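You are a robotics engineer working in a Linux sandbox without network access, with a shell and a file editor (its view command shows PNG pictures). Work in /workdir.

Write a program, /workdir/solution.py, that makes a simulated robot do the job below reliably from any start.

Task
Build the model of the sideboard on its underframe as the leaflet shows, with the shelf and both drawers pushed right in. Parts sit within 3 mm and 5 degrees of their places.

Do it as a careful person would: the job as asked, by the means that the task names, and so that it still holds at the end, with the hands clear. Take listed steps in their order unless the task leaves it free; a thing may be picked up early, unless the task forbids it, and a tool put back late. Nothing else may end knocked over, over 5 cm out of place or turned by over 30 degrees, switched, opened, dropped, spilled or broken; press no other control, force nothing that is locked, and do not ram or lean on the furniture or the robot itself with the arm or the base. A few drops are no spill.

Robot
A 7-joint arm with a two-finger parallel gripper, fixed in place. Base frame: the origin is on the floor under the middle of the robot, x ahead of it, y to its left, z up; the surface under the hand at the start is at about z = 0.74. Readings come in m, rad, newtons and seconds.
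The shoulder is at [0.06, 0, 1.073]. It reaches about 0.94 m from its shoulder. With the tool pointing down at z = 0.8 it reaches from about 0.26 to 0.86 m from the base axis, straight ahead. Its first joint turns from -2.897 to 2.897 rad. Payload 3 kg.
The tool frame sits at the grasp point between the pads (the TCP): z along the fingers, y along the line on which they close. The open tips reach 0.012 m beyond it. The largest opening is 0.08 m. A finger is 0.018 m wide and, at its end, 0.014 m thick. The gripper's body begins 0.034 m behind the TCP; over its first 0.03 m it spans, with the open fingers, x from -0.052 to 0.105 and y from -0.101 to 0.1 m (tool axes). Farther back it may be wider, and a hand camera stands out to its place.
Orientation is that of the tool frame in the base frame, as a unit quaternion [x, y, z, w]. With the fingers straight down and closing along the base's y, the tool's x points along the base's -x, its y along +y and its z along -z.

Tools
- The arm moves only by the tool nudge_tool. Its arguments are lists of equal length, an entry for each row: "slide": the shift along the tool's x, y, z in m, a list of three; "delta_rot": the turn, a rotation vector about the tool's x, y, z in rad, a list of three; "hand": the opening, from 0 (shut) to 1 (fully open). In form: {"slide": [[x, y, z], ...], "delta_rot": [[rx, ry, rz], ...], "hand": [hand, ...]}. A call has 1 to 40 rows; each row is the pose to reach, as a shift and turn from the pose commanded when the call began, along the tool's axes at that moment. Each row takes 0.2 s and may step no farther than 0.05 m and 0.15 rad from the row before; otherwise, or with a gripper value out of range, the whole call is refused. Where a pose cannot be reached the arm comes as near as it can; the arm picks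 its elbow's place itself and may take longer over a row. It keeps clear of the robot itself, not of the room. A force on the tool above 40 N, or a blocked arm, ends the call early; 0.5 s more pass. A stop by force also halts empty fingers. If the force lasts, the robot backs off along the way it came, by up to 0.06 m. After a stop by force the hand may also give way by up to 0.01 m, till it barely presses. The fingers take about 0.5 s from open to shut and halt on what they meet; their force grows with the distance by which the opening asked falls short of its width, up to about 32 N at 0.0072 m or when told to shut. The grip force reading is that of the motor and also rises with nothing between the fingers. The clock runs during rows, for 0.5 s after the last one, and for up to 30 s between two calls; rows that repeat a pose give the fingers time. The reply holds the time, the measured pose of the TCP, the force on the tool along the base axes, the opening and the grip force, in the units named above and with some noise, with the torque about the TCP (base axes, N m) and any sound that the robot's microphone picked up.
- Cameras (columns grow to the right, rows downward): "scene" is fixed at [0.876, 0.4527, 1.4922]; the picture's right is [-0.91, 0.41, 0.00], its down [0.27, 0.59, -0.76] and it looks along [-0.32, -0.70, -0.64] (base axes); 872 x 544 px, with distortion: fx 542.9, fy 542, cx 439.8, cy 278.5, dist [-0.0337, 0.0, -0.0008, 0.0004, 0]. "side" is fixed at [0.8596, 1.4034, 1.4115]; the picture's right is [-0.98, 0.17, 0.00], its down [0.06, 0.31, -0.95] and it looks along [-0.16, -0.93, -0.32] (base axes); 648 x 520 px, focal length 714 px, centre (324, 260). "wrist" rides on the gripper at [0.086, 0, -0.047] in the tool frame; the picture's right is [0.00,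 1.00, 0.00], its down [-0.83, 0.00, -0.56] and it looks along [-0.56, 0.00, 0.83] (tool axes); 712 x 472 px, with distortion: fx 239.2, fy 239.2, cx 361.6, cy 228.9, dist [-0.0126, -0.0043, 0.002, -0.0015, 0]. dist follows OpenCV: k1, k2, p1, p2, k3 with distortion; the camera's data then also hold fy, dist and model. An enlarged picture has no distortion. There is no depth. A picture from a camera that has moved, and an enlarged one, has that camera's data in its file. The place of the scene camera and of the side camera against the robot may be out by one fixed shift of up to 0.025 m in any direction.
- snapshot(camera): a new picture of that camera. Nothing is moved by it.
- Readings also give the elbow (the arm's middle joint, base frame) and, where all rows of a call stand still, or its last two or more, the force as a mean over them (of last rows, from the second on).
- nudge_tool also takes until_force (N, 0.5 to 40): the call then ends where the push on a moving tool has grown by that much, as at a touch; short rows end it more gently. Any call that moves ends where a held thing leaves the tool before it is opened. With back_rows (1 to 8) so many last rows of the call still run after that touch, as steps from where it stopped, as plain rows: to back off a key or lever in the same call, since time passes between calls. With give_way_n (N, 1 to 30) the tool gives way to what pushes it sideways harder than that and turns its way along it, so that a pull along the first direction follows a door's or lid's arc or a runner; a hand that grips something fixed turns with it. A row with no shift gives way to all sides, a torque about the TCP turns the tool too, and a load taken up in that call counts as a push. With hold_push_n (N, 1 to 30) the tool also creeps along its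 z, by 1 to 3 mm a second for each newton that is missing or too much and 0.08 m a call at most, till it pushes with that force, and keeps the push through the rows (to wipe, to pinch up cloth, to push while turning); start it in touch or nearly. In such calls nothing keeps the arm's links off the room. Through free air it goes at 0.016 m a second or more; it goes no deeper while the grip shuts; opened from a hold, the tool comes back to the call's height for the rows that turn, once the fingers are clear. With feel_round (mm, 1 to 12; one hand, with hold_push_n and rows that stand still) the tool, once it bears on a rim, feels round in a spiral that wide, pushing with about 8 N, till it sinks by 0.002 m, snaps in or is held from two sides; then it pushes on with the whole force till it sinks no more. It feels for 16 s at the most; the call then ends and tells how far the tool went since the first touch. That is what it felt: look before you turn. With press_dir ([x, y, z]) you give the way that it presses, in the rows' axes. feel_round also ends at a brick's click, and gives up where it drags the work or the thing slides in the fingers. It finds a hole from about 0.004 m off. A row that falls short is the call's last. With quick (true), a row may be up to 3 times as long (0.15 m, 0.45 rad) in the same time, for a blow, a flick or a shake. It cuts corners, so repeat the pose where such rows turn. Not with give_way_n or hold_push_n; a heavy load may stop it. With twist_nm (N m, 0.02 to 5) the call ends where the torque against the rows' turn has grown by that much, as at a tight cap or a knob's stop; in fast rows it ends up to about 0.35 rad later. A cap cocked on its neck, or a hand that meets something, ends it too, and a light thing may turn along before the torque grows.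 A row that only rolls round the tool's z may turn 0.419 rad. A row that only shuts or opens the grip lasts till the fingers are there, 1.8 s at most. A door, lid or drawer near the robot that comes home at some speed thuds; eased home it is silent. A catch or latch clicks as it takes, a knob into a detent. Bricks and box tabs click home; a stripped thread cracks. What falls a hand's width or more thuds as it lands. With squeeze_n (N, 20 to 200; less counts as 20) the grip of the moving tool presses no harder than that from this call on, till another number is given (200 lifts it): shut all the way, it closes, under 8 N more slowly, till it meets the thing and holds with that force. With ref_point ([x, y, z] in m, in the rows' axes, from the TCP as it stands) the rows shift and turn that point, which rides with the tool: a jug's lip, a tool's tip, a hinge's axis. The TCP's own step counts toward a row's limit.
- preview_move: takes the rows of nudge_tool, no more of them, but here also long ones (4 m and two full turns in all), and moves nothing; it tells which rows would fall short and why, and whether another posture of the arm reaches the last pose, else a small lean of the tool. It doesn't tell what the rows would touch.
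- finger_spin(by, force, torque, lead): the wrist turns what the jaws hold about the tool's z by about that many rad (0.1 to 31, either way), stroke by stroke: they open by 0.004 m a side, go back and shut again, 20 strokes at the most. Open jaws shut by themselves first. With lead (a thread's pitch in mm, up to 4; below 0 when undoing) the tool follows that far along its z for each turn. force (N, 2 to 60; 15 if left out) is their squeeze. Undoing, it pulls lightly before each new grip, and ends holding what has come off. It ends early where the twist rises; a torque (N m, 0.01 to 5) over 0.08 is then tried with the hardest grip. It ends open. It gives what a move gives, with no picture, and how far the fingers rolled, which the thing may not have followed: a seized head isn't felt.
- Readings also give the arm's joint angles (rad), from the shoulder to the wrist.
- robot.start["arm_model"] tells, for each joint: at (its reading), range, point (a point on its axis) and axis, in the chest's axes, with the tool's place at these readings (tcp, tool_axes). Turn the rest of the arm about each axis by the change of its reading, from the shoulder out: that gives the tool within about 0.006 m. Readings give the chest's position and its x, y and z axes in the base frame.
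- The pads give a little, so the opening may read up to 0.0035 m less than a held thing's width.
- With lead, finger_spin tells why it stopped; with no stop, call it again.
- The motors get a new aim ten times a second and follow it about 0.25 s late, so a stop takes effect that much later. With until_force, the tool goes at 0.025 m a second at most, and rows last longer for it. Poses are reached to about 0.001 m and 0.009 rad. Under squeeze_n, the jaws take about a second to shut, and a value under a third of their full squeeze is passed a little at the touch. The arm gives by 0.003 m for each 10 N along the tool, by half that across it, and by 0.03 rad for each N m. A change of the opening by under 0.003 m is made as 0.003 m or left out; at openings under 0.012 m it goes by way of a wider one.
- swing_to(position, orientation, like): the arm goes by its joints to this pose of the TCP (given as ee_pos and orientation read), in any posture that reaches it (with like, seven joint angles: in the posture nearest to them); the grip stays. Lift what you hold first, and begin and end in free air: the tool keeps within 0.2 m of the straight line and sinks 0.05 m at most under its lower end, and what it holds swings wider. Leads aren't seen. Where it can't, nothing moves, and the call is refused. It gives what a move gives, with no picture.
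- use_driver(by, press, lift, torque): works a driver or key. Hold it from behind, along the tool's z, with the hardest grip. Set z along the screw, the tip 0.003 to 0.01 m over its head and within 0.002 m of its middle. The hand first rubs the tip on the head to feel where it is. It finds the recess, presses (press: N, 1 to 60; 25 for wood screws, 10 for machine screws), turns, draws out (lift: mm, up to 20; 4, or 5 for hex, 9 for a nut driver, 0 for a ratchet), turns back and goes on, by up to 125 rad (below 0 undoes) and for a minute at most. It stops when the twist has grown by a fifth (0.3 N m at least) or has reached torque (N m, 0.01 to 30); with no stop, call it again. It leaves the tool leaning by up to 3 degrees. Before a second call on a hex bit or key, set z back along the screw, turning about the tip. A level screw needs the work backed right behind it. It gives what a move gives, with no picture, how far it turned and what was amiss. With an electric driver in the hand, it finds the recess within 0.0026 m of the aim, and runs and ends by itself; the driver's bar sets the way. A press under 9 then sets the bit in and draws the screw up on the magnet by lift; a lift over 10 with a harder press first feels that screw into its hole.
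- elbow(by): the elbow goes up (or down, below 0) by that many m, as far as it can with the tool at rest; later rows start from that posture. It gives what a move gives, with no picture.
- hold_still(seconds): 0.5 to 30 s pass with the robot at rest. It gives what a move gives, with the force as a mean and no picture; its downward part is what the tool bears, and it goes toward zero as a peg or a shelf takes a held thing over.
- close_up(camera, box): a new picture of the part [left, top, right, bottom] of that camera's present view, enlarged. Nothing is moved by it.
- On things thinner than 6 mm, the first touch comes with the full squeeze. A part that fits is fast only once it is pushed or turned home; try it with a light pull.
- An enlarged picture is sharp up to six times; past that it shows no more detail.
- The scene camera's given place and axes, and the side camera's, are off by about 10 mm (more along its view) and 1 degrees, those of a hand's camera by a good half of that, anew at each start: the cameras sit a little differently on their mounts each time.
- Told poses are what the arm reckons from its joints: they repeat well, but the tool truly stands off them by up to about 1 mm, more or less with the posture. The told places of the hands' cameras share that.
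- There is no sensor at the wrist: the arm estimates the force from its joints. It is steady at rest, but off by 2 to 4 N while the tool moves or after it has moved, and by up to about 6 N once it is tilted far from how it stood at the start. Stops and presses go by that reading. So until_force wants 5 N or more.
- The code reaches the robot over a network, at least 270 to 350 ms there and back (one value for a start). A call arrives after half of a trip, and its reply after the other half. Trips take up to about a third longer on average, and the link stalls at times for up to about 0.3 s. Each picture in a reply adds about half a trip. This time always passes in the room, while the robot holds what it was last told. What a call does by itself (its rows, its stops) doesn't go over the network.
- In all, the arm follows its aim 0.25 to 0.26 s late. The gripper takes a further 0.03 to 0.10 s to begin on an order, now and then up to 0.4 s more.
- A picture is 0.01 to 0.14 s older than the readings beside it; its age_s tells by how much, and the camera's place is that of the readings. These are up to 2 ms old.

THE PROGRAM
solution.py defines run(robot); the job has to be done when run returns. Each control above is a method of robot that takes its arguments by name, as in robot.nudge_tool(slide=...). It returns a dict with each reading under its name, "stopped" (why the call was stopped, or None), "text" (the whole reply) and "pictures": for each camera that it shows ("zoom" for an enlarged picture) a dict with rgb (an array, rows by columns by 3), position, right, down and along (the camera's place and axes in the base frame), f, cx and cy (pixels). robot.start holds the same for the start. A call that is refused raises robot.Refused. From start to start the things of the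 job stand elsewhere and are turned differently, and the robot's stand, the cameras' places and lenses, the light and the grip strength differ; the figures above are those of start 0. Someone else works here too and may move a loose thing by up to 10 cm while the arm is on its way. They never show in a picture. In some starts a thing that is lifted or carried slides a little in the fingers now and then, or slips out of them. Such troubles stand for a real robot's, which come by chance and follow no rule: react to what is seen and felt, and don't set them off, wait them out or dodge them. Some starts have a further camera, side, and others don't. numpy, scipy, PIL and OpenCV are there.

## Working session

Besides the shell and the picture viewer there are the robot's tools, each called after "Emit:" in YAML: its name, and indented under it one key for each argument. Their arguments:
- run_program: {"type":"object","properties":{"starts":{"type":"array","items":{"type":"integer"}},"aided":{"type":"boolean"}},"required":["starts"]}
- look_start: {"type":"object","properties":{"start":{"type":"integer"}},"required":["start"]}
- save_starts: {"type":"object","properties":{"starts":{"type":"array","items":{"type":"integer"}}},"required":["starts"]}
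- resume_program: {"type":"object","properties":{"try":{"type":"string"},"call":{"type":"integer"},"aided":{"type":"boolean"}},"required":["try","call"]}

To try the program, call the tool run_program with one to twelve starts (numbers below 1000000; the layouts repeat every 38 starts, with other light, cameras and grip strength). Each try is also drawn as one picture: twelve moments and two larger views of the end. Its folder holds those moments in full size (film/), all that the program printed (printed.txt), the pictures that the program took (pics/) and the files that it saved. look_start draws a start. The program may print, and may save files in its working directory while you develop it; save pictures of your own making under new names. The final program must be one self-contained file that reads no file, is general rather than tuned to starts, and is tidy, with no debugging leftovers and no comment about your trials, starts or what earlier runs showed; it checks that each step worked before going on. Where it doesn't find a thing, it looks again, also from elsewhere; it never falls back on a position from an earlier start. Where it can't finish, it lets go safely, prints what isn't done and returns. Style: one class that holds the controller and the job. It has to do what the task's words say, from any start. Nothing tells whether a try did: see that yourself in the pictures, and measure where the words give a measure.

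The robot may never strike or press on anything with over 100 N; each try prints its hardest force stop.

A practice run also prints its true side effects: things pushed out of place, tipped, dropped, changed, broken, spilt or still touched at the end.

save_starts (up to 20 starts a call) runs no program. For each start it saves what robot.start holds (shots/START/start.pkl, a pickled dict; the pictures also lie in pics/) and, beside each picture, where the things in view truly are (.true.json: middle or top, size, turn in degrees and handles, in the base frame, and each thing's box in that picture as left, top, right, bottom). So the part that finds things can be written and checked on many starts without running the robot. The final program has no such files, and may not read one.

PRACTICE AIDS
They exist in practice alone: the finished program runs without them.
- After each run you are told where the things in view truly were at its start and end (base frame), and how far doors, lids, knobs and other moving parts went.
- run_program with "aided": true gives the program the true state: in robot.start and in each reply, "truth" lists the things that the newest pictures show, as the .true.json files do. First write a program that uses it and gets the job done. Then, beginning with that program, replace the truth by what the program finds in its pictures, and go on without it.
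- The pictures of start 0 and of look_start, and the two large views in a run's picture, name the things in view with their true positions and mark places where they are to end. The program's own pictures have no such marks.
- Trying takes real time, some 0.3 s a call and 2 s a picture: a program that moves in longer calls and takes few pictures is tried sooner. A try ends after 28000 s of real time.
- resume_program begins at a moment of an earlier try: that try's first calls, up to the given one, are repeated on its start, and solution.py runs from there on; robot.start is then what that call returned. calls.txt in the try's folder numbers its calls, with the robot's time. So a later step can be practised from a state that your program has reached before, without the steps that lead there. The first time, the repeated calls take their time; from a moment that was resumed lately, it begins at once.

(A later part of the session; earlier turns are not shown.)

```bash
cd /workdir; sed -n 160,300p runs/044_start73/log.txt | cut -c1-250; cat src/50_robot.py
```

```text
  86 t199 send n12  err [0.02 -0.16 0.11 | 1.3 -2.5 1.6] F[0.03, -0.68, -0.39] q-0.4,-0.1,0.3,2.2,0.0,0.9,0.5 w15.8  
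  87 look f239 off [0.49 -0.10 -0.04 | 0.6 -0.4 3.2]
NOTE seek grooved upright 0.84 [642.10 -154.87 743.06 | -627.0 -1477.2 -626.2] w1240
MOUNT grooved upright effort 51.83 polar [-0.18  0.54  0.74 -2.19 -0.91 -1.28]
NOTE near effort 0.19 [8.80 0.00 106.30 | -2221.4 0.0 2221.4] [-0.26  0.6   0.75 -0.54 -0.    0.  ]
     plan cost 0.1 0 0
  88 t204 send n11  err [0.77 0.00 0.35 | 0.0 -1.3 0.8] F[-2.1, -1.2, -1.3] q-0.5,0.6,0.2,2.0,-0.2,0.6,0.7 w71.3  
  89 look f239 off [0.49 -0.11 -0.19 | 0.2 -0.5 2.5]
     locate grooved upright sup 0.88 n194 d [0.38 -0.30 0.21 | 0.4 -0.8 -0.1]
  90 t206 send n4  err [-0.01 0.11 -0.41 | -0.4 -0.5 0.8] F[-0.7, -1.0, -0.6] q-0.4,0.7,0.2,2.0,-0.2,0.5,0.7 w71.3  
  91 t208 send n3 {'until_force': 9} err [-0.71 0.11 0.14 | -2.2 0.3 0.8] F[0.1, -0.7, -0.2] q-0.4,0.7,0.2,2.0,-0.2,0.5,0.7 w71.3  
  92 t210 send n6  err [-0.51 0.21 1.14 | -0.4 -0.5 0.8] F[0.0, -0.3, 1.1] q-0.4,0.7,0.2,2.0,-0.2,0.5,0.7 w71.3  
  93 t211 send n2  err [-0.71 0.01 -0.10 | -2.2 0.3 0.8] F[0.0, -0.1, -0.2] q-0.4,0.7,0.2,2.0,-0.2,0.5,0.7 w71.3  
  94 t213 send n1  err [-0.51 -0.09 0.00 | -2.2 0.3 0.8] F[-0.01, -0.13, -0.16] q-0.4,0.7,0.2,2.0,-0.2,0.5,0.7 w59.8  
  95 t215 send n6  err [-0.31 -0.19 -0.40 | -2.2 0.3 0.8] F[-1.4, -0.5, -1.4] q-0.5,0.6,0.2,2.0,-0.2,0.6,0.7 w59.8 [-207.27 -200.61 53.27 | -1162.0 -1241.3 -1159.8] 
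  96 look f239 off [0.08 0.08 0.05 | -1.5 -0.4 2.7]
     kept 0.93 w906 [-0.45 -0.07 -0.40 | 1.1 -1.3 -3.4]
     middle 0.75 of 0.81
     hold sup 0.93 w905 d(tool) [-0.45 0.81 -0.40 | 1.1 -1.3 -3.4] doubt [0.11 0.06 0.07 1.02 1.17 0.99]
     plan cost 441.9 0 0
     plan cost 425.1 0.04 0
     plan cost 408.8 0.11 0
     plan cost 526.1 0 0.01
     plan cost 432.3 0.11 0.18
     plan cost 523.0 0.05 0.05
  97 t226 send n4  err [-0.06 0.34 0.08 | -0.9 -2.4 0.7] F[-0.8, -0.8, -0.3] q-0.5,0.4,0.3,2.0,-0.1,0.8,0.6 w59.8 [-208.07 -200.27 167.62 | -1158.6 -1240.0 -1157.3] 
  98 t227 send n2  err [-0.03 -0.09 0.26 | 0.8 -1.9 0.4] F[-1.8, -1.0, -1.3] q-0.4,0.3,0.2,2.1,-0.4,0.6,0.9 w59.8 [-229.09 -182.45 168.61 | -978.2 -1075.6 -1286.1] 
     swivel [-0.78  0.37  0.58  2.04 -0.58  0.68  1.  ] [-0.73  0.36  0.53  2.04 -0.54  0.68  0.98] [-0.28 -0.21 -0.23 | 0.9 6.5 3.5] 
     swivel [-1.06  0.48  0.89  2.01 -0.78  0.78  1.12] [-1.    0.46  0.83  2.02 -0.74  0.75  1.09] [-0.40 -0.29 -0.41 | -1.8 0.8 0.2] 
 101 t232 send n2  err [0.19 0.35 -0.02 | 1.0 -0.6 -0.7] F[-1.2, -1.9, -1.9] q-0.9,0.4,0.7,2.0,-1.0,0.7,1.4 w59.8  
     swivel [-1.16  0.57  1.08  2.   -1.24  0.84  1.45] [-1.11  0.53  1.01  2.   -1.19  0.81  1.44] [0.30 -0.27 0.31 | 2.8 0.6 0.1] 
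 103 t236 send n2  err [0.11 -0.13 0.75 | 2.6 -2.0 -1.6] F[-1.1, -1.6, -3.0] q-1.0,0.5,0.9,2.0,-1.5,0.8,1.7 w59.8  
     swivel [-1.21  0.73  1.24  1.99 -1.66  1.03  1.69] [-1.17  0.67  1.19  1.98 -1.61  0.99  1.69] [-0.70 0.22 -0.07 | 2.5 1.0 -1.0] 
 105 t239 send n2  err [-0.74 -0.24 0.06 | 2.5 -4.5 -2.4] F[0.0, -2.8, -3.2] q-1.0,0.6,1.1,2.0,-1.9,1.0,1.9 w59.8  
     swivel [-1.21  0.95  1.37  2.   -2.06  1.3   1.81] [-1.19  0.89  1.33  1.99 -2.03  1.25  1.84] [-0.00 -0.17 -0.33 | -2.8 -1.6 -3.5] 
     swivel [-1.26  1.26  1.53  2.03 -2.27  1.52  1.69] [-1.25  1.18  1.5   2.02 -2.22  1.47  1.72] [0.04 -0.08 -0.05 | -1.4 4.4 -2.4] 
 108 t244 send n4  err [0.18 -0.34 0.50 | -5.2 -4.0 -2.4] F[-0.3, -2.3, -2.2] q-1.0,1.1,1.3,1.9,-2.7,1.6,2.0 w59.8  
 109 t246 send n4  err [0.33 0.31 0.19 | -0.2 0.2 0.7] F[-1.1, -1.8, -2.8] q-0.9,1.2,1.1,1.9,-2.9,1.6,2.1 w59.8  
 110 t247 send n2  err [1.03 0.71 25.33 | -0.8 16.0 -6.9] F[-0.7, -1.0, -2.7] q-0.9,1.2,1.1,1.9,-2.9,1.7,2.1 w59.8  MISS
       {'out of reach, approached as far as the arm can': 'row 1 (row 1: joint 5, 7 at its end (1 is at the shoulder); short by 0.026 m and 0.017 rad)'}
     plan cost 613.0 0 0
     plan cost 782.2 0.04 0
     plan cost 729.7 0.11 0
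     plan cost 622.0 0 0.01
     plan cost 701.9 0.11 0.18
     plan cost 869.9 0.05 0.05
 111 t252 send n2  err [1.03 0.91 18.93 | 2.7 23.8 -6.9] F[-0.7, -2.4, -3.3] q-0.9,1.2,1.1,1.9,-2.8,1.6,2.1 w59.8  MISS
       {'out of reach, approached as far as the arm can': 'row 1 (row 1: joint 5, 7 at its end (1 is at the shoulder); short by 0.018 m and 0.017 rad)'}
     plan cost 859.8 0 0
     plan cost 1077.2 0.04 0
     plan cost 1048.9 0.11 0
     plan cost 868.8 0 0.01
     plan cost 769.3 0.11 0.18
     plan cost 1228.7 0.05 0.05
 112 t258 send n4  err [0.15 -0.06 -0.43 | 0.6 -4.2 -1.7] F[0.3, -1.7, -3.2] q-1.1,1.1,1.3,2.0,-2.6,1.6,1.9 w59.8  
 113 t260 send n4  err [-0.36 0.81 0.69 | -0.4 -4.9 0.7] F[-0.4, -1.3, -3.3] q-1.3,1.2,1.6,2.1,-2.2,1.5,1.7 w59.8  
     swivel [-1.2   0.86  1.36  2.04 -1.93  1.22  1.86] [-1.18  0.8   1.32  2.04 -1.9   1.17  1.89] [-0.38 -0.05 0.15 | 0.0 0.0 0.0] 
 115 t264 send n2  err [-0.27 0.69 -0.47 | 3.1 -1.4 -0.4] F[-0.8, -1.1, -2.0] q-1.3,0.8,1.4,2.1,-1.6,1.1,1.7 w59.8  
     swivel [-1.14  0.54  1.14  2.07 -1.42  0.86  1.71] [-1.13  0.54  1.14  2.07 -1.42  0.86  1.7 ] [0.22 -0.28 0.34 | 0.8 3.8 -3.0] 
     swivel [-0.85  0.36  0.78  2.08 -1.23  0.67  1.65] [-0.8   0.34  0.72  2.08 -1.2   0.65  1.64] [-0.02 -0.36 -0.11 | 1.9 2.2 3.2] 
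 118 t269 send n2  err [0.02 -0.43 -0.43 | -6.0 3.0 2.2] F[0.7, -2.4, -2.5] q-0.9,0.3,0.8,2.1,-0.9,0.7,1.3 w59.8  
     swivel [-0.56  0.26  0.44  2.15 -0.66  0.57  1.22] [-0.53  0.26  0.41  2.15 -0.65  0.57  1.22] [-0.12 -0.35 -0.06 | -2.6 -1.0 0.5] 
 120 t273 send n2  err [-0.08 0.55 0.09 | -1.2 3.1 -1.6] F[-0.4, -1.0, -1.6] q-0.6,0.3,0.5,2.2,-0.3,0.7,0.9 w59.8  
     swivel [-0.25  0.25  0.11  2.17 -0.14  0.67  0.81] [-0.23  0.25  0.09  2.16 -0.14  0.67  0.81] [-0.07 -0.07 0.11 | 3.6 -1.6 -0.2] 
 122 t276 send n2  err [-0.23 -0.19 0.55 | 5.7 -3.7 -2.3] F[-0.5, -0.6, -2.8] q-0.2,0.2,0.1,2.2,-0.2,0.6,0.9 w59.8  
     swivel [ 0.19  0.25 -0.33  2.18 -0.07  0.59  0.78] [ 0.16  0.24 -0.3   2.18 -0.07  0.59  0.77] [0.22 -0.30 -0.25 | -5.0 4.3 -4.0] 
 124 t279 send n2  err [0.75 0.05 -0.47 | -3.7 -2.1 -3.5] F[-1.6, -1.8, -3.2] q0.3,0.3,-0.5,2.2,-0.5,0.4,1.1 w59.8  
     swivel [ 0.66  0.33 -0.8   2.19 -0.21  0.4   0.95] [ 0.65  0.33 -0.79  2.19 -0.22  0.39  0.97] [-0.26 -0.12 0.13 | -2.0 -3.7 -1.4] 
 126 t283 send n4  err [-0.29 -0.91 -0.17 | 0.7 1.9 -7.0] F[-2.1, -2.9, -2.0] q1.0,0.8,-1.3,2.1,-0.5,0.1,1.5 w59.8  
 127 t285 send n4  err [0.28 0.29 -0.45 | 2.9 3.6 0.8] F[-0.6, -1.7, -3.1] q1.1,1.6,-1.5,2.0,-0.1,-0.0,1.7 w59.8  
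     swivel [ 1.06  1.67 -1.47  1.94  0.34 -0.04  1.36] [ 1.06  1.67 -1.47  1.94  0.35 -0.04  1.34] [0.11 -0.09 -0.20 | 0.0 0.0 0.0] 
     swivel [ 1.05  1.59 -1.53  1.95 -0.28 -0.04  1.88] [ 1.06  1.59 -1.52  1.95 -0.22 -0.04  1.83] [0.52 -0.03 -0.40 | 0.0 0.0 0.0] 
 130 t292 send n4  err [0.93 0.01 14.69 | 7.7 10.7 -8.7] F[-0.7, -2.8, -2.8] q1.0,1.7,-1.5,1.9,-0.3,0.0,2.1 w59.8  MISS
       {'out of reach, approached as far as the arm can': 'row 4 (row 4: joint 2, 7 at its end (1 is at the shoulder); short by 0.014 m and 0.017 rad)'}
     plan cost 983.3 0 0
     plan cost 986.3 0.04 0
     plan cost 916.5 0.11 0
     plan cost 927.7 0 0.01
     plan cost 878.6 0.11 0.18
     plan cost 665.1 0.05 0.05
NOTE unwind
 131 t298 send n4  err [0.00 0.50 -0.75 | 0.8 -5.0 0.6] F[-0.1, -1.6, -3.4] q1.0,1.5,-1.6,1.9,-0.2,-0.0,1.7 w59.8  
     swivel [-0.15 -0.33  0.    2.3   0.    1.18  0.  ] [-0.14 -0.33 -0.01  2.29 -0.01  1.17  0.  ] [-0.06 -0.33 -0.05 | 1.8 -2.1 -4.0] 
     plan cost 451.9 0 0
     plan cost 426.8 0.04 0
     plan cost 405.9 0.11 0
     plan cost 442.1 0 0.01
     plan cost 466.7 0.11 0.18
     plan cost 494.7 0.05 0.05
 133 t312 send n4  err [-0.25 1.19 -0.20 | 6.5 5.5 -1.7] F[-1.6, -0.4, -1.3] q-0.2,-0.2,0.1,2.4,-0.2,0.8,0.3 w59.8  
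 134 t313 send n4  err [0.15 -0.94 0.77 | -4.7 -2.3 2.2] F[-1.2, -1.8, -1.6] q-0.3,0.1,0.2,2.3,-1.3,0.5,1.4 w59.8  
     swivel [-0.72  0.13  0.61  2.28 -1.31  0.55  1.44] [-0.65  0.12  0.53  2.28 -1.3   0.54  1.44] [-0.18 -0.28 0.25 | -1.4 2.3 0.2] 
 136 t317 send n2  err [-0.10 0.35 -0.28 | 1.0 -1.5 -3.6] F[0.2, -2.5, -3.0] q-0.6,0.2,0.5,2.2,-1.7,0.7,1.8 w59.8  
     swivel [-0.95  0.31  0.94  2.16 -1.73  0.82  1.82] [-0.9   0.3   0.88  2.16 -1.71  0.81  1.82] [0.05 -0.03 0.46 | -0.8 -0.5 -1.7] 
     swivel [-1.19  0.49  1.23  2.17 -1.83  0.99  1.78] [-1.2   0.51  1.25  2.17 -1.84  1.01  1.77] [0.15 -0.47 0.14 | -0.3 3.7 -3.2] 
 139 t322 send n2  err [0.25 0.33 0.98 | -4.8 -5.2 -2.9] F[-0.1, -1.3, -4.7] q-1.0,0.6,1.1,2.1,-2.1,1.2,2.0 w59.8  
     swivel [-1.17  0.91  1.36  2.11 -2.29  1.42  1.86] [-1.15  0.85  1.32  2.1  -2.26  1.39  1.9 ] [-0.18 -0.05 -0.37 | 1.0 -4.6 0.7] 
     swivel [-1.23  1.22  1.49  2.14 -2.51  1.62  1.7 ] [-1.22  1.15  1.46  2.13 -2.46  1.58  1.74] [-0.16 -0.08 0.17 | -1.6 -2.1 -1.0] 
 142 t326 send n4  err [-0.47 -0.09 -0.40 | -0.9 2.1 -3.7] F[-1.4, -1.5, -4.2] q-1.0,1.2,1.3,1.9,-2.8,1.6,2.0 w59.8  
 143 t328 send n4  err [0.83 1.11 26.23 | -0.7 12.9 -5.6] F[-0.2, -2.1, -2.5] q-0.9,1.2,1.1,1.9,-2.9,1.7,2.1 w59.8  MISS
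       {'out of reach, approached as far as the arm can': 'row 3 (row 3: joint 5, 7 at its end (1 is at the shoulder); short by 0.026 m and 0.017 rad)'}
     plan cost 614.2 0 0
     plan cost 784.2 0.04 0
     plan cost 731.3 0.11 0
     plan cost 623.2 0 0.01
     plan cost 701.3 0.11 0.18
     plan cost 870.1 0.05 0.05
 144 t334 send n2  err [0.73 0.91 18.83 | 4.1 20.0 -6.9] F[-1.0, -2.4, -3.6] q-0.9,1.2,1.1,1.9,-2.9,1.6,2.1 w59.8  MISS
       {'out of reach, approached as far as the arm can': 'row 1 (row 1: joint 5, 7 at its end (1 is at the shoulder); short by 0.019 m and 0.017 rad)'}
     plan cost 741.7 0 0
     plan cost 1079.2 0.04 0
     plan cost 1050.5 0.11 0
     plan cost 750.7 0 0.01
     plan cost 755.9 0.11 0.18
     plan cost 1119.6 0.05 0.05
     swivel [-0.89  1.2   1.09  1.86 -2.82  1.64  2.11] [-0.91  1.24  1.12  1.86 -2.85  1.65  2.08] [0.00 0.00 0.00 | -3.2 1.3 -0.6] 
     swivel [-0.9   1.2   1.09  1.86 -2.82  1.63  2.1 ] [-0.91  1.24  1.12  1.86 -2.85  1.65  2.08] [0.00 0.00 0.00 | 0.0 0.0 0.0] 
     swivel [-0.9   1.2   1.09  1.86 -2.82  1.63  2.1 ] [-0.91  1.24  1.12  1.86 -2.85  1.65  2.08] [0.00 0.00 0.00 | 0.0 0.0 0.0] 
     swivel [-0.9   1.2   1.09  1.86 -2.82  1.63  2.1 ] [-0.91  1.24  1.12  1.86 -2.85  1.65  2.08] [0.00 0.00 0.00 | 3.2 -1.3 0.6] 
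     swivel [-0.89  1.2   1.09  1.86 -2.82  1.64  2.11] [-0.91  1.24  1.12  1.86 -2.85  1.65  2.08] [0.00 0.00 0.00 | 0.0 0.0 0.0] 
     swivel [-0.89  1.2   1.09  1.86 -2.82  1.64  2.11] [-0.91  1.24  1.12  1.86 -2.85  1.65  2.08] [0.00 0.00 0.00 | 0.0 0.0 0.0] 
 151 t346 send n2  err [1.53 1.41 11.43 | 1.9 28.8 -3.7] F[-0.4, -2.6, -2.8] q-0.9,1.2,1.1,1.8,-2.9,1.6,2.1 w59.8  
       {'out of reach, approached as far as the arm can': 'row 1 (row 1: joint 5, 7 at its end (1 is at the shoulder); short by 0.011 m and 0.035 rad)'}
 152 look f239 off [-0.62 -0.36 0.59 | 5.1 1.4 -0.0]
     kept 0.35 w201 [-0.59 -0.46 0.16 | -0.1 -5.3 -0.7]
     likeliest 0.0:0.35/201/360 5.3:0.90/859/1025 5.3:0.86/650/816 5.3:0.90/842/1008 5.3:0.90/844/1010 15.3:0.72/245/375 15.7:0.65/310/440 5.4:0.86/787/952
     middle 0.96 of 0.81
     hold sup 0.90 w859 d(tool) [4.25 -0.00 0.19 | -0.3 -28.2 -0.1] doubt [0.15 0.06 0.12 1.08 1.87 0.98]
NOTE again grooved upright [4.25 -0.00 0.19 | -0.3 -28.2 -0.1]
 153 t349 send n4  err [0.54 0.19 5.56 | 1.5 15.7 -5.0] F[-0.2, -1.9, -4.0] q-0.9,1.2,1.1,1.9,-2.8,1.6,2.1 w59.8  
 154 look f239 off [-0.28 -0.07 0.19 | 1.9 -0.3 1.0]
     kept 0.39 w465 [0.57 0.29 0.84 | 5.4 -3.8 -4.4]
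     likeliest 0.0:0.39/465/624 4.0:0.87/1648/1813 4.1:0.87/1640/1805 4.2:0.89/1702/1867 15.1:0.72/532/659 4.3:0.87/1570/1735 14.9:0.71/520/648
     middle 0.94 of 0.81
     hold sup 0.89 w1702 d(tool) [4.17 -0.00 0.23 | -0.7 -27.6 -0.1] doubt [0.11 0.04 0.08 0.94 1.37 0.84]
NOTE   ... [4.17 -0.00 0.23 | -0.7 -27.6 -0.1]
     locate upright rack sup 0.00 n0 d [-4.00 -4.00 0.00 | 0.0 0.0 -24.0]
     locate upright rack sup 0.00 n0 d [-12.00 -12.00 0.00 | -0.0 0.0 -72.0]
     plan cost 74.6 0 0
     plan cost 40.8 0.04 0
     plan cost 43.1 0.11 0
# ---------------------------------------------------------------- the job

LYING = np.array([5 * MM, 5 * MM, 0.3 * MM, 0.002, 0.002, 0.1])
TAPS = [(0, 0)] + [(radius * MM * np.cos(angle), radius * MM * np.sin(angle))
                   for radius, count in ((1.3, 4), (2.2, 8)) for angle in np.arange(count) * 2 * np.pi / count]
# Ways to vary a route: how much higher it goes, how far it first goes inward and with what lean, and its toll.
DETOURS = ((0, 0, 0, 0), (0.04, 0, 0, 3), (0.11, 0, 0, 6), (0, 0.01, 0, 9), (0.11, 0.18, 0, 30), (0.05, 0.05, -0.85, 30))
ROBOT_COLUMN = (EYE, np.array([box((-150, 170), 280, (0, 1200))]))


class Stuck(Exception):
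    """The job can't go on."""


class Lost(Exception):
    """The part is no longer in the fingers."""


class Sideboard:
    """Drives the arm and builds the model."""

    def __init__(self, robot):
        self.robot = robot
        self.reply = robot.start
        self.offset = np.zeros(3)
        self.offsets = []
        self.arm = make_arm(robot.start)
        self.aim = self.tool()
        self.aim_doubt = 1.0
        self.opening = WIDEST
        self.correction = EYE
        self.lens = make_view(robot.start["pictures"]["wrist"], WIDEST, EYE)
        self.table = TABLE_HEIGHT
        self.things = []
        self.model = None
        self.held = None
        self.hold = EYE
        self.grip = None
        self.middles = [0.0]
        self.ground = None
        self.failed_grips = []
        self.done = 0

    # ------------------------------------------------------------ moving

    def tool(self):
        """The measured pose of the tool, in the frame in which the wrist camera is told."""
        return pose(self.reply["ee_pos"] + self.offset, Rotation.from_quat(self.reply["orientation"]).as_matrix())

    def heed(self, reply):
        """Keep the readings of a move, and see that the part is still in the fingers."""
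        self.reply = reply
        if self.held:
            gone = reply["gripper_width"] < self.grip.width / 3
            if reply["stopped"] or not gone:
                self.held.pose = self.tool() @ self.hold
            if gone:
                self.held, self.aim, self.aim_doubt = None, self.tool(), 1.0
                log('LOST', reply['stopped'])  #DEV
                raise Lost

    def send(self, rows, free=True, **options):
        """Go through these poses; tells whether the arm got to the last one.

        Rows count from the commanded pose, which is never told, so it is reckoned along and
        drawn toward the readings whenever the tool stands free.
        """
        while rows:
            steps = list(itertools.takewhile(lambda step: norm(rotvec(step)) < 2.9, (inv(self.aim) @ row for row in rows[:ROWS])))
            self.heed(self.robot.nudge_tool(slide=[step[:3, 3].tolist() for step in steps],
                                            delta_rot=[rotvec(step).tolist() for step in steps],
                                            hand=[self.opening / WIDEST] * len(steps), **options))
            self.aim, rows = rows[len(steps) - 1], rows[len(steps):]
            miss = inv(self.aim) @ self.tool()
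            if self.reply["stopped"] or norm(miss[:3, 3]) > 0.012 or norm(rotvec(miss)) > 0.06:
                self.aim, self.aim_doubt = self.tool(), 1.0
                return False
            if free:
                way = max(norm(step[:3, 3]) for step in steps)
                shift_doubt = self.aim_doubt * (1 + (way / 0.08) ** 2)
                self.aim = self.aim @ pose(miss[:3, 3] * shift_doubt / (1 + shift_doubt),
                                           rotvec(miss) * self.aim_doubt / (1 + self.aim_doubt))
                self.aim_doubt = self.aim_doubt / (1 + self.aim_doubt) + 0.002
        return True

    def line(self, goal, step=0.02, rest=1, **options):
        return self.send(rows_between(self.aim, goal, step) + [goal] * rest, **options)

    def set_hand(self, opening, **options):
        self.opening = float(np.clip(opening, 0, WIDEST))
        self.send([self.aim], free=False, **options)

    def stands(self, thing, without=()):
        return not any(thing is other for other in (self.held, *without))

    def solids(self, *without):
        """All that stands on the table."""
        return [solid for thing in self.things if self.stands(thing, without) for solid in placed(SHAPES[thing.kind], thing.pose)]

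    def travel(self, goal, *then):
        """Go to a pose in free air so that the arm also gets to the poses after it; a wound-up arm starts anew."""
        ahead = [row for a, b in zip((goal, *then), then) for row in rows_between(a, b)]
        for _ in range(3):
            if self.steer(goal, ahead):
                return
            self.unwind()
        raise Stuck("the arm doesn't get to where it has to be")

    def steer(self, goal, ahead):
        """Go to a pose, swivelling the arm on the way so that it also gets through the rows ahead; tells whether it is there."""
        blocked, margin, misses, idle = [], 0.025, 0, 0

        def plan(rows):
            return next_swivel(self.arm, self.reply["joint angles"], [self.aim] + rows, ahead, blocked)

        def easiest_route():
            tried = []
            for higher, inward, lean, toll in DETOURS:
                rows = self.route(goal, margin + higher, inward, lean)
                tried.append((plan(rows)[2] + toll, rows))
                log('     plan cost %.1f' % tried[-1][0], higher, inward)  #DEV
                if min(cost for cost, _ in tried) < 20 + toll / 2:
                    break
            return min(tried, key=lambda route: route[0])[1]

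        rows = easiest_route()
        while rows and misses < 3:
            count, posture, cost = plan(rows)
            if idle > 5 or cost > 15 and count > 4:
                count, posture = 4, None
            if not self.send(rows[:count]):
                blocked.append(self.reply["joint angles"])
                margin, misses = margin + 0.08 * bool(self.reply["stopped"]), misses + 1
                rows = easiest_route()
            elif posture is None:
                rows, idle = rows[count:], 0
            else:
                rows, idle = rows[count:] or [goal], 1 + idle * (count == 0 or count == len(rows) == 1)
                self.swing(self.tool(), posture)
                miss = norm(posture - self.reply["joint angles"])
                blocked += [posture] * bool(miss > 0.35)
                idle += 2 * (miss > 0.15)
        return norm(goal[:3, 3] - self.aim[:3, 3]) < 0.04 and norm(rotvec(inv(goal) @ self.aim)) < 0.3

    def unwind(self):
        """Lift the hand high over the table and bring the arm to its plain posture."""
        log('NOTE unwind')  #DEV
        self.line(within_reach(shifted(self.aim, UP * max(0, self.table + 0.33 - self.aim[2, 3]))), ROW_SHIFT)
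        bearing, _, height = to_polar(self.aim)[:3]
        if height > self.table + 0.22:
            self.swing(from_polar(bearing, 0.45, self.table + 0.38), np.r_[bearing, PLAIN_POSTURE])

    def swing(self, tool, posture):
        """Have the robot take the posture nearest to this one that gives this tool pose, if it can."""
        with suppress(self.robot.Refused):
            self.heed(self.robot.swing_to(position=(tool[:3, 3] - self.offset).tolist(), like=posture.tolist(),
                                          orientation=Rotation.from_matrix(tool[:3, :3]).as_quat().tolist()))
            self.aim, self.aim_doubt = self.tool(), 1.0
        log('     swivel', posture, np.array(self.reply['joint angles']), pv(inv(tool) @ self.tool()), self.reply['stopped'] or '')  #DEV

    def hazards(self):
        """A map of how hard it is to get a part back that falls there: on or behind the model, off the table or on the robot."""
        back = apply(self.model.pose, np.array(list(itertools.product((-0.6, 0.6), (0.02, 0.5), [0]))))
        model = apply(self.model.pose, corners(SHAPES["bottom board"]) * (1, 2, 1))
        gap = np.vstack([model, apply(self.all_of("leaflet")[0].pose, corners(SHAPES["leaflet"]))])
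        return (2 * (depth_map(model) > -0.03) + np.clip(depth_map(back) / 0.02, 0, 1) * np.clip(9 + depth_map(gap) / 0.015, 2, 9)
                + 3 * (self.ground < -0.01) + 100 * height_map([ROBOT_COLUMN], 0.01))

    def route(self, goal, margin, inward, lean):
        """Rows to the goal, clear of all things; a part in the hand goes low and, where it can, over bare table in front.

        With inward, they begin by going so far toward the robot and leaning the hand so, which gives the wrist room to turn.
        """
        if margin < 0.05 and norm(goal[:3, 3] - self.aim[:3, 3]) < 0.03 and norm(rotvec(inv(goal) @ self.aim)) < 0.3:
            return rows_between(self.aim, goal) + [goal]
        tops = height_map(self.solids(), 0.016)
        heights = np.maximum(tops, self.table + 0.02) + margin
        points = filling([(EYE, hand_boxes(max(self.opening, self.reply["gripper_width"])))], 0.02)
        if self.held:
            load = filling([(self.hold, SHAPES[self.held.kind].hull[None])], 0.02)
            points = np.vstack([points, load])
            risks = (tops > 0) + 4 * (tops > self.table + 0.06) + self.hazards()

        def cost(polar):
            tools = from_polar(*polar.T)
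            awkward = 4 * cramp(polar) + np.maximum(0, [stretch(tools) - ARM_LENGTH + 0.02, 0.26 - stretch(tools)]).sum(0) / 0.004
            if self.held:
                awkward += 4 * risks[cells_of(carried(load, tools))].mean(1) + (polar[:, 2] - self.table) / 0.05
            return np.sum(1 + awkward) + np.abs(np.diff(polar[:, 2])).sum() / 0.02

        start, end = to_polar(self.aim), to_polar(goal)
        firsts, lasts = (polars_round(tool, 0.13, *wider * bool(self.held)) for tool, wider in ((self.aim, [0.22, 0.33]), (goal, [0.26])))
        firsts = [np.r_[start[0], max(start[1] - inward, 0.36), start[2:4], 0, lean]] if inward else firsts
        ways = (lowest_way([start, first, last, end], points, heights, 0 if self.held else self.table + 0.125)
                for first in firsts for last in lasts if min(first[1], last[1]) >= min(start[1], end[1], NEAREST))
        across = [within_reach(tool) for tool in from_polar(*min(ways, key=cost).T)]
        stops = [self.aim, across[0], *across[:-1:3], across[-1], across[-1], goal, goal]
        return [row for a, b in zip(stops, stops[1:]) for row in rows_between(a, b, ROW_SHIFT + MM, ROW_TURN + 0.005)]

    # ------------------------------------------------------------ seeing

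    def look(self, points=None):
        """A view from the wrist, enlarged to these points if any are given."""
        reply = None
        if points is not None:
            view = self.lens
            view.pose = self.tool() @ CAMERA_MOUNT @ self.correction
            size = np.array(view.image.shape[1::-1])
            pixels = project(view, points)
            pixels = pixels[in_picture(view, pixels)]
            if len(pixels):
                low, high = pixels.min(0), pixels.max(0)
                half = size / 2 * np.clip(((high - low + 30) / size).max(), 0.17, 1)
                middle = np.clip((low + high) / 2, half, size - half)
                if half[0] < 0.42 * size[0]:
                    reply = self.robot.close_up(camera="wrist", box=np.r_[middle - half, middle + half].astype(int).tolist())
        reply = reply or self.robot.snapshot(camera="wrist")
        view = make_view(next(iter(reply["pictures"].values())), self.reply["gripper_width"], self.correction)
        self.offsets.append(view.tool[:3, 3] - self.reply["ee_pos"])
        change = np.median(self.offsets[-9:], 0) - self.offset
        self.offset, self.aim = self.offset + change, shifted(self.aim, change)
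        if self.held:
            view.hand += placed(SHAPES[self.held.kind], view.tool @ self.hold)
        return view

    def add(self, kind, where, base=None, seat=None):
        self.things.append(SimpleNamespace(kind=kind, pose=where, home=where, handled=False, faint=False, base=base, seat=seat))
        return self.things[-1]

    def all_of(self, kind):
        return [thing for thing in self.things if thing.kind == kind]

    def members(self, base):
        return [thing for thing in self.things if thing.base is base]

    def whole(self, base, *without):
        """The shape of a thing with all that sits in it."""
        return join([(SHAPES[part.kind], inv(base.pose) @ part.pose) for part in [base] + self.members(base) if self.stands(part, without)])

    def shift_whole(self, base, where):
        for part in self.members(base):
            part.pose = where @ inv(base.pose) @ part.pose
        base.pose = where

    def find(self, views, shape, levels, middle, reach, without=(), two_ways=True, rest=EYE, count=10):
        """Places for a shape that rests so on the table, clear of the known things and of each other, the best first."""
        others, resting = self.solids(*without), join([(shape, rest)])
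        taken, fits, seen = others + [ROBOT_COLUMN], [], []

        def is_free(where):
            return clearance([(where @ rest, shape.hull[None])], taken) > -8 * MM

        for guess in filter(is_free, likely_poses(views, resting, self.table, levels, middle, reach, np.pi * (2 - two_ways), count)):
            guess = search_pose(views, resting, guess, others, (5 * MM, 5 * MM, 0, 0, 0, 0.04), 4)
            fits += [fit_pose(views, resting, guess @ turn, others, LYING) for turn in (EYE, HALF_TURN)[:1 + two_ways]]
        for fit in sorted(fits, key=lambda fit: -fit.support):
            if fit.count > 40 and is_free(fit.pose):
                fit.pose = fit.pose @ rest
                seen.append(fit)
                taken.append((fit.pose, shape.hull[None]))
        return seen

    def survey(self):
        """Look over the table, learn how the camera sits, and find the kit."""
        scene = self.robot.start["pictures"]["scene"]
        spot = scene["position"] + scene["along"] * (self.table - scene["position"][2]) / scene["along"][2]
        bearing = np.arctan2(*(spot - SHOULDER)[1::-1])
        middle = from_polar(bearing, 0.45, self.table)[:3, 3]
        side = 1 if to_polar(self.aim)[0] > bearing else -1
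        self.line(shifted(self.aim, UP * (1.1 - self.aim[2, 3])), 0.04, 0)
        tours = ([(0.65 * side, 0.38, 1.08), (0.55 * side, 0.54, 1.1, 0.9 * side), (0.1 * side, 0.52, 1.08, 1.7), (0, 0.42, 1.1, 3.0, 0, -0.3),
                  (0, 0.36, 1.04), (-0.1 * side, 0.52, 1.08, -1.5), (-0.55 * side, 0.54, 1.1, -0.9 * side), (-0.65 * side, 0.38, 1.08)],
                 [(-side, 0.5, 1.06, 0.8), (-0.3 * side, 0.45, 1.03, 0.5), (0.3 * side, 0.45, 1.03, -0.5), (side, 0.5, 1.06, -0.8)])
        views = []
        for tour in tours:
            for turn, *rest in tour:
                self.travel(from_polar(bearing + turn, *rest))
                views.append(self.look())
            self.correction, self.table, marks = calibrate(views, middle)
            if marks > 60 and self.find_kit(views, middle):
                return
        raise Stuck("the kit was not found on the table")

    def find_kit(self, views, middle):
        self.things = []
        for kind, number, least in (("bottom board", 2, 0.7), ("top board", 2, 0.7), ("underframe", 1, 0.65), ("upright rack", 1, 0.55),
                                    ("panel rack", 1, 0.55), ("drawer", 2, 0.62), ("leaflet", 1, 0.6)):
            contents = RACK_CONTENTS.get(kind, [])
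            shape = join([(SHAPES[kind], EYE)] + [(SHAPES[name], in_slot(k)) for k, name in enumerate(contents)])
            fits = self.find(views, shape, LEVELS[kind], middle, 0.65, two_ways=kind not in ("upright rack", "leaflet"))[:number]
            if len(fits) < number or fits[-1].support < least:
                return False
            for fit in fits:
                if kind == "underframe" and fit.pose[:3, 1] @ (fit.pose[:3, 3] - SHOULDER) < 0:
                    fit.pose = fit.pose @ HALF_TURN
                base = self.add(kind, fit.pose)
                if kind == "drawer":
                    self.tell_front(views, base)
                for k, name in enumerate(contents):
                    self.add(name, fit.pose @ in_slot(k), base, in_slot(k))
        self.model = self.all_of("underframe")[0]
        feet = np.vstack([apply(thing.pose, corners(SHAPES[thing.kind]))[:, :2] for thing in self.things if thing.kind != "leaflet"])
        self.ground = depth_map(feet)
        return True

    def tell_front(self, views, drawer):
        """Turn what is known of a drawer so that its dark wall is its front."""
        rims = np.array([[(x, y, 39) for x in range(-24, 25, 4)] for y in (-37.5, 37.5)]) * MM
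        front, back = brightness(views, apply(drawer.pose, rims), self.solids(drawer))
        log('     front %.2f' % (front / back))  #DEV
        if front > back:
            drawer.pose = drawer.pose @ HALF_TURN
```

```bash
cd /workdir; cat src/25_kit.py; sed -n 1,138p src/15_arm.py
```

```text
# ---------------------------------------------------------------- the kit (mm)
# The model's x runs along it, its y to the back. Plates have their thickness along their own x.

STATIONS = (-163, -78, 0, 78, 163)
BAYS = [(a + b) / 2 for a, b in zip(STATIONS, STATIONS[1:])]
RACK_SLOTS = [-87.5 + 35 * k for k in range(6)]
MORTISES = [box(about(x, 7.7), 16.7, (0, 11)) for x in STATIONS]
UPRIGHT = [box(7, 89.5, (10.5, 96.5))] + [box(7, about(y, 16), (0, 107)) for y in (-22.5, 22.5)]
LEAFLET_SLOPE = pose(turn=(np.pi / 3, 0, 0))
KNOB = at_mm(0, -51.3, 19.35) @ pose(turn=(np.pi / 2, 0, 0))
HALF_TURN = flat(0, 0, 0, np.pi)


def rack_shape(slot):
    return make_shape([box(200, 100, (0, 30))], [box(about(x, slot), 100, (8, 30)) for x in RACK_SLOTS])


SHAPES = {
    "underframe": make_shape([box(300, about(y, 14), (24, 36)) for y in (-22.5, 22.5)]
                             + [box(about(x, 18), 84, (0, 24)) for x in (-135, 135)],
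                             rings=[(at_mm(x, y, 44), 1.8) for x in (-120, 120) for y in (-22.5, 22.5)]),
    "bottom board": make_shape([box(342, 44.6, (0, 11))], MORTISES + [box(319, (13.3, 19.0), (5, 11))],
                               [(at_mm(x, 0, 11), 3.35) for x in (-120, 120)]),
    "top board": make_shape([box(348, 44.6, (0, 11))], MORTISES),
    "upright": make_shape(UPRIGHT),
    "grooved upright": make_shape(UPRIGHT, [box((-3.5, -1.1), 89.5, (50.5, 56.5))]),
    "wide panel": make_shape([box(5, 76.6, (0, 94))]),
    "narrow panel": make_shape([box(5, 69.5, (0, 94))]),
    "door": make_shape([box(5, 77, (0, 94))]),
    "shelf": make_shape([box(5, 74.4, (0, 80.5))]),
    "drawer": make_shape([box(69.8, 80, (0, 38.7))], [box(61.8, (-35, 36), (3, 38.7))], [(KNOB, 5.3)]),
    "upright rack": rack_shape(8.4),
    "panel rack": rack_shape(6.4),
    "leaflet": join([(make_shape([box(420, (6, 306), (-2, 0)), box((8, 191), (30, 80), (0, 0.3))]), LEAFLET_SLOPE)]),
}
# Heights of the edges by which a thing is found from above.
LEVELS = {"underframe": (36,), "bottom board": (11,), "top board": (11,), "drawer": (38.7,), "upright rack": (30, 104.5, 115),
          "panel rack": (30, 102), "leaflet": (5, 26, 69, 265)}
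PANELS = ("wide panel", "narrow panel", "door")
RACK_CONTENTS = {
    "upright rack": ["grooved upright"] * 2 + ["upright"] * 3 + ["shelf"],
    "panel rack": ["door", "door", "wide panel", "narrow panel", "narrow panel", "wide panel"],
}
PLATES = {kind for contents in RACK_CONTENTS.values() for kind in contents}
PARTS = PLATES | {"bottom board", "top board", "drawer"}


def in_slot(index):
    """Where a plate stands in a rack."""
    return at_mm(RACK_SLOTS[index], 0, 8)


def board_grips(depth, off_middle=0):
    """Across the board, the finger tips so many mm below its top."""
    return [make_grip(tool_at(x, 0, 23 - depth, yaw), 44.6, 7.4) for yaw in (0, 180) for x in {off_middle, -off_middle}]


def face_grips(kind):
    """On a plate's two faces, from above."""
    thickness, height = (7, 79) if "upright" in kind else (5, 78)
    return [make_grip(tool_at(0, 0, height, yaw), thickness, 9) for yaw in (90, -90)]


def drawer_grips(*leans):
    """Across a drawer at its front, the hand leaning back from the model."""
    return [make_grip(tool_at(0, -37, 36, 90, -lean), 69.8, 11) for lean in leans]


def spare_grips(kind):
    """Grips by which to move a part that stands or lies badly."""
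    if "board" in kind:
        return [grip for depth in (9, 4.5) for off_middle in (0, 35, 70, 105) for grip in board_grips(depth, off_middle)]
    if kind == "drawer":
        places = ([(0, y, 90, 69.8) for y in (0, -25, 25)] + [(x, y, 90, 4) for x in (-32.9, 32.9) for y in (-10, 10)]
                  + [(x, y, 0, width) for x in (-18, 18) for y, width in ((38, 4), (-37.5, 5))])
        return [make_grip(tool_at(x, y, 33, yaw + turn, lean), width, 11, 0.2 * (width < 10))
                for x, y, yaw, width in places for turn in (0, 180) for lean in (0, 20, -20, 30)]
    thickness, width, height = np.ptp(SHAPES[kind].hull, axis=0) / MM
    shoulder = height - 10.5 * ("upright" in kind)
    on_faces = [tool_at(0, side * (width / 2 - 9), shoulder - 9, yaw, 45 * side * np.sign(yaw)) for side in (1, -1) for yaw in (90, -90)]
    width, standing, places, inward = (61, 109.5, [106.3], 0.2) if "upright" in kind else (width, height - 6, [height - 18, height / 2], 0)
    on_edges = []
    for side, yaw in ((1, 0), (-1, 180)):
        on_edges += [tool_at(side * inward * lean, 0, standing, yaw, lean) for lean in (15, 20, 25, 30, 35)]
        on_edges += [tool_at(-side * (lift - thickness / 2), 0, place - deeper, yaw, -lean) @ turn for place in places
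                     for lean, lift, deeper, turn in ((45, 15.2, 0, EYE), (90, 12.3, 0, EYE), (90, 12.3, 0, HALF_TURN), (125, 15.3, 3.5, HALF_TURN))
                     if lean > 45 or place > height / 2]
    return [make_grip(tool, width, 10) for tool in on_edges] + [make_grip(tool, thickness, 14, 0.9) for tool in on_faces]


def next_grip(kind, rest):
    """The tool pose by which a part is best taken again from where it is put down to rest."""
    if kind not in PLATES:
        return (drawer_grips(22) if kind == "drawer" else board_grips(9))[0].pose
    return rest @ (SHELF_GRIPS if kind == "shelf" else face_grips(kind))[0].pose if rest[2, 2] > 0.5 else tool_at(0, -45, 15, -90, 45)


def upper_face(kind, where):
    """Points on the face of a part that looks up."""
    hull, face = SHAPES[kind].hull, np.eye(3)[np.abs(where[2, :3]).argmax()]
    shares = np.array(list(itertools.product((-0.3, 0, 0.3), repeat=3))) * (1 - face) + 0.5 * np.sign(where[2, :3]) * face
    return apply(where, hull.mean(0) + np.unique(shares, axis=0) * np.ptp(hull, axis=0))


def like_poses(kind):
    """The turns of a part that change nothing: a plate may stand on either end."""
    return [EYE, pose((0, 0, SHAPES[kind].hull[1, 2]), (np.pi, 0, 0))][:1 + (kind in PLATES)]


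def lying(kind, roll=0, pitch=0, height=0):
    """Poses of a part with its middle over the origin and its lowest corner so high; a plate's top end is toward -y."""
    faces = [pose(turn=[[0, -side, 0], [0, 0, -1], [side, 0, 0]]) for side in (1, -1)] if kind in PLATES else [EYE]
    turns = [pose(turn=np.radians((roll, pitch, 0))) @ face for face in faces]
    spots = [apply(turn, corners(SHAPES[kind])) for turn in turns]
    return [shifted(turn, (*-points.mean(0)[:2], height * MM - points[:, 2].min())) for turn, points in zip(turns, spots)]


def leaning(kind):
    """Poses of a part that has come to rest on or against something."""
    if kind in PLATES:
        tilts = [(0, 0)] + [tilt for angle in (10, 25, 40, 57, 73, 90) for tilt in ((-angle, 0), (0, angle))]
        return [lying(kind, *tilt, height)[0] for tilt in tilts for height in (0, 14, 30, 47) if height != 14 or not any(tilt)]
    tilts = [(0, 0), (0, 4), (0, 8), (0, 13), (0, 20)] + [(angle, 0) for angle in (15, -15, 35, -35, 55, -55)]
    return [lying(kind, *tilt, height)[0] for tilt in tilts for height in (0, 11, 24, 38) if not any(tilt) or height in (0, 38)]


SHELF_LEVEL = pose(turn=[[0, 1, 0], [0, 0, -1], [-1, 0, 0]])
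SHELF_PIVOT = at_mm(0, 0, 4)
SHELF_GRIPS = [make_grip(tool_at(0, 0, 69.5, 180, 52) @ inv(SHELF_PIVOT), 74.4, 10)]
BAY_DEPTH = 80.9 * MM

# ---------------------------------------------------------------- the arm and its hand

SHOULDER = np.array([0.06, 0.0, 1.073])
DOWN = np.diag([-1.0, 1.0, -1.0])
UP = np.array([0.0, 0.0, 1.0])
CAMERA_MOUNT = pose((0.0858, 0.0, -0.0479), Rotation.from_euler("zy", (np.pi / 2, -0.5974)).as_matrix())
TABLE_HEIGHT = 0.74
WIDEST = 0.08
ROW_SHIFT, ROW_TURN, ROWS = 0.045, 0.14, 40
STRIDE = 0.01
MAST = np.array([-0.15, 0.17])
TWIST_LIMITS = (-2.07, 3.64)
UPPER_ARM, FOREARM = 0.3266, 0.3928
ARM_LENGTH = UPPER_ARM + FOREARM
NEAREST = 0.3
WRIST_ROLL = np.array([0, 0, 0, 0, 1, 0, -1])
PLAIN_POSTURE = (-0.33, 0, 2.3, 0, 1.18, 0)


def to_polar(tool):
    """Bearing and distance from the shoulder, height, twist of the hand and its lean."""
    x, y = tool[:2, 3] - SHOULDER[:2]
    bearing = np.arctan2(y, x)
    turn = flat(0, 0, 0, -bearing)[:3, :3] @ tool[:3, :3]
    axis = np.cross(-UP, turn[:, 2])
    lean = axis / max(norm(axis), 1e-9) * np.arctan2(norm(axis), -turn[2, 2])
    middle = np.mean(TWIST_LIMITS)
    twist = middle + wrap(yaw_of(pose(turn=-lean)[:3, :3] @ turn @ DOWN) - middle)
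    return np.array([bearing, np.hypot(x, y), tool[2, 3], twist, lean[0], lean[1]])


def from_polar(*values):
    """The tool pose, or a row of them; with no twist and lean it points down, its camera toward the robot."""
    bearing, radius, height, twist, lean_x, lean_y = np.broadcast_arrays(*values, *[0.0] * (6 - len(values)))
    heading, lean, roll = (Rotation.from_rotvec(turn) for turn in (
        np.multiply.outer(bearing, UP), np.stack([lean_x, lean_y, 0 * lean_x], -1), np.multiply.outer(twist, UP)))
    result = np.zeros(bearing.shape + (4, 4)) + EYE
    result[..., :3, :3] = (heading * lean * roll).as_matrix() @ DOWN
    result[..., :3, 3] = np.stack([SHOULDER[0] + radius * np.cos(bearing), radius * np.sin(bearing), height], -1)
    return result


def stretch(tool):
    """How far the wrist is from the shoulder at this tool pose, or at a row of them."""
    to_hand = tool[..., :3, 3] - 0.207 * tool[..., :3, 2] - SHOULDER
    along = (to_hand * tool[..., :3, 2]).sum(-1)
    return np.hypot(along, np.sqrt(norm(to_hand) ** 2 - along ** 2) - 0.088)


def cramp(polar):
    """Zero where the wrist has room to bend back for these polar values, above one where it may not."""
    _, radius, height, _, _, lean = polar.T
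    wrist = radius + 1j * (height - SHOULDER[2]) - (0.088 - 0.207j) * np.exp(-1j * lean)
    fold = np.arccos(np.clip((FOREARM ** 2 + abs(wrist) ** 2 - UPPER_ARM ** 2) / (2 * FOREARM * abs(wrist)), -1, 1))
    return np.maximum(0, fold - np.angle(wrist) - lean - 1.75) / 0.15


def within_reach(tool):
    """The pose, drawn toward the robot if the arm is too short for it, or away if it is too near."""
    outward = (tool[:3, 3] - SHOULDER) * (1, 1, 0)
    return shifted(tool, outward / norm(outward) * (max(0, NEAREST - norm(outward)) - 1.1 * max(0, stretch(tool) - ARM_LENGTH + 0.006)))


def strain(tool):
    """Zero where the arm gets to this pose with ease, above one where it may not."""
    twist = to_polar(tool)[3]
    return (max(0, stretch(tool) - ARM_LENGTH + 0.02) / 0.012
            + max(0, TWIST_LIMITS[0] + 0.3 - twist, twist - TWIST_LIMITS[1] + 0.3) / 0.4)


def rows_between(start, end, shift=ROW_SHIFT, turn=ROW_TURN):
    """Poses on the straight way from start to end."""
    way, spin = end[:3, 3] - start[:3, 3], rotvec(inv(start) @ end)
    count = int(np.ceil(max(norm(way) / shift, norm(spin) / turn, 1e-6)))
    return [shifted(start @ pose(turn=spin * part), way * part) for part in np.arange(1, count + 1) / count]


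def way_around(start, end):
    """Polar values, a short step apart, on the way round the robot from one set of them to another."""
    change = np.abs(end - start)
    way = np.hypot(change[0] * max(start[1], end[1]), change[1])
    spin = np.hypot(abs((end - start)[[0, 3]].sum()), norm(change[4:])) + change[0] * max(norm(start[4:]), norm(end[4:]))
    return np.linspace(start, end, 1 + int(np.ceil(max(way / STRIDE, spin / 0.045))))[1:]


def polars_round(tool, *radii):
    """The polar values of a tool pose, and of places on rings round it."""
    own = to_polar(tool)
    return [own] + [np.r_[to_polar(shifted(tool, radius * flat(0, 0, 0, yaw_of(tool) + angle)[:3, 0]))[:2], own[2:]]
                    for radius in radii for angle in np.arange(8) * np.pi / 4]


def carried(points, tools):
    """Where these points of the tool are at each of a row of its poses."""
    return points @ tools[:, :3, :3].transpose(0, 2, 1) + tools[:, None, :3, 3]


def lowest_way(stops, points, heights, cruise):
    """Polar values on the way by these stops, as low as a map of heights lets these points of the tool go.

    With a height to cruise at, the tool climbs to it gently and doesn't dip between the ends.
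    """
    polar = np.vstack([stops[0]] + [way_around(a, b) for a, b in zip(stops, stops[1:])])
    ends, steps = np.array([stops[0][2], stops[-1][2]]), np.abs(np.subtract.outer(*[np.arange(len(polar))] * 2))
    spots = carried(points, from_polar(*(polar * (1, 1, 0, 1, 1, 1)).T))
    least = (heights[cells_of(spots)] - spots[..., 2]).max(1)
    least[[0, -1]] = np.maximum(least[[0, -1]], ends)
    if cruise:
        least = np.maximum(least, np.minimum(max(cruise, ends.min()), (ends + 0.4 * STRIDE * steps[:, [0, -1]]).min(1)))
    polar[:, 2] = (least - STRIDE * np.maximum(steps - 2, 0)).max(1)
    return polar


def hand_boxes(opening):
    """Boxes round the fingers, the body, the camera and the wrist, in the tool frame."""
    half = opening / MM / 2
    fingers = [box(width, (side * half, side * (half + thickness)), span) for side in (-1, 1)
               for width, thickness, span in ((18, 14, (-8, 12)), (21, 20, (-20, -8)), (21, 27, (-34, -20)))]
    return np.array(fingers + [box(46, 202, (-55, -34)), box(63, 202, (-100, -55)), box((-52, -28), 60, (-85, -45)),
                               box((30, 107), 30, (-100, -44)), box(96, 96, (-260, -100))])


def lowest_point(tool, opening):
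    return filling([(tool, hand_boxes(opening))], 1)[:, 2].min()


def tool_at(x, y, z, yaw=0, lean=0):
    """A tool pose in a thing's frame (mm, degrees).

    With no yaw it closes along y, its camera toward -x; a lean above zero lifts the camera.
    """
    return at_mm(x, y, z, yaw) @ pose(turn=DOWN) @ pose(turn=(0, np.radians(lean), 0))


def make_grip(tool, width, spare, toll=0):
    """A grip on a part so wide, for which the fingers open so much wider (mm); one with a toll is a second choice."""
    return SimpleNamespace(pose=tool, width=width * MM, opening=min((width + spare) * MM, WIDEST), toll=toll)
```

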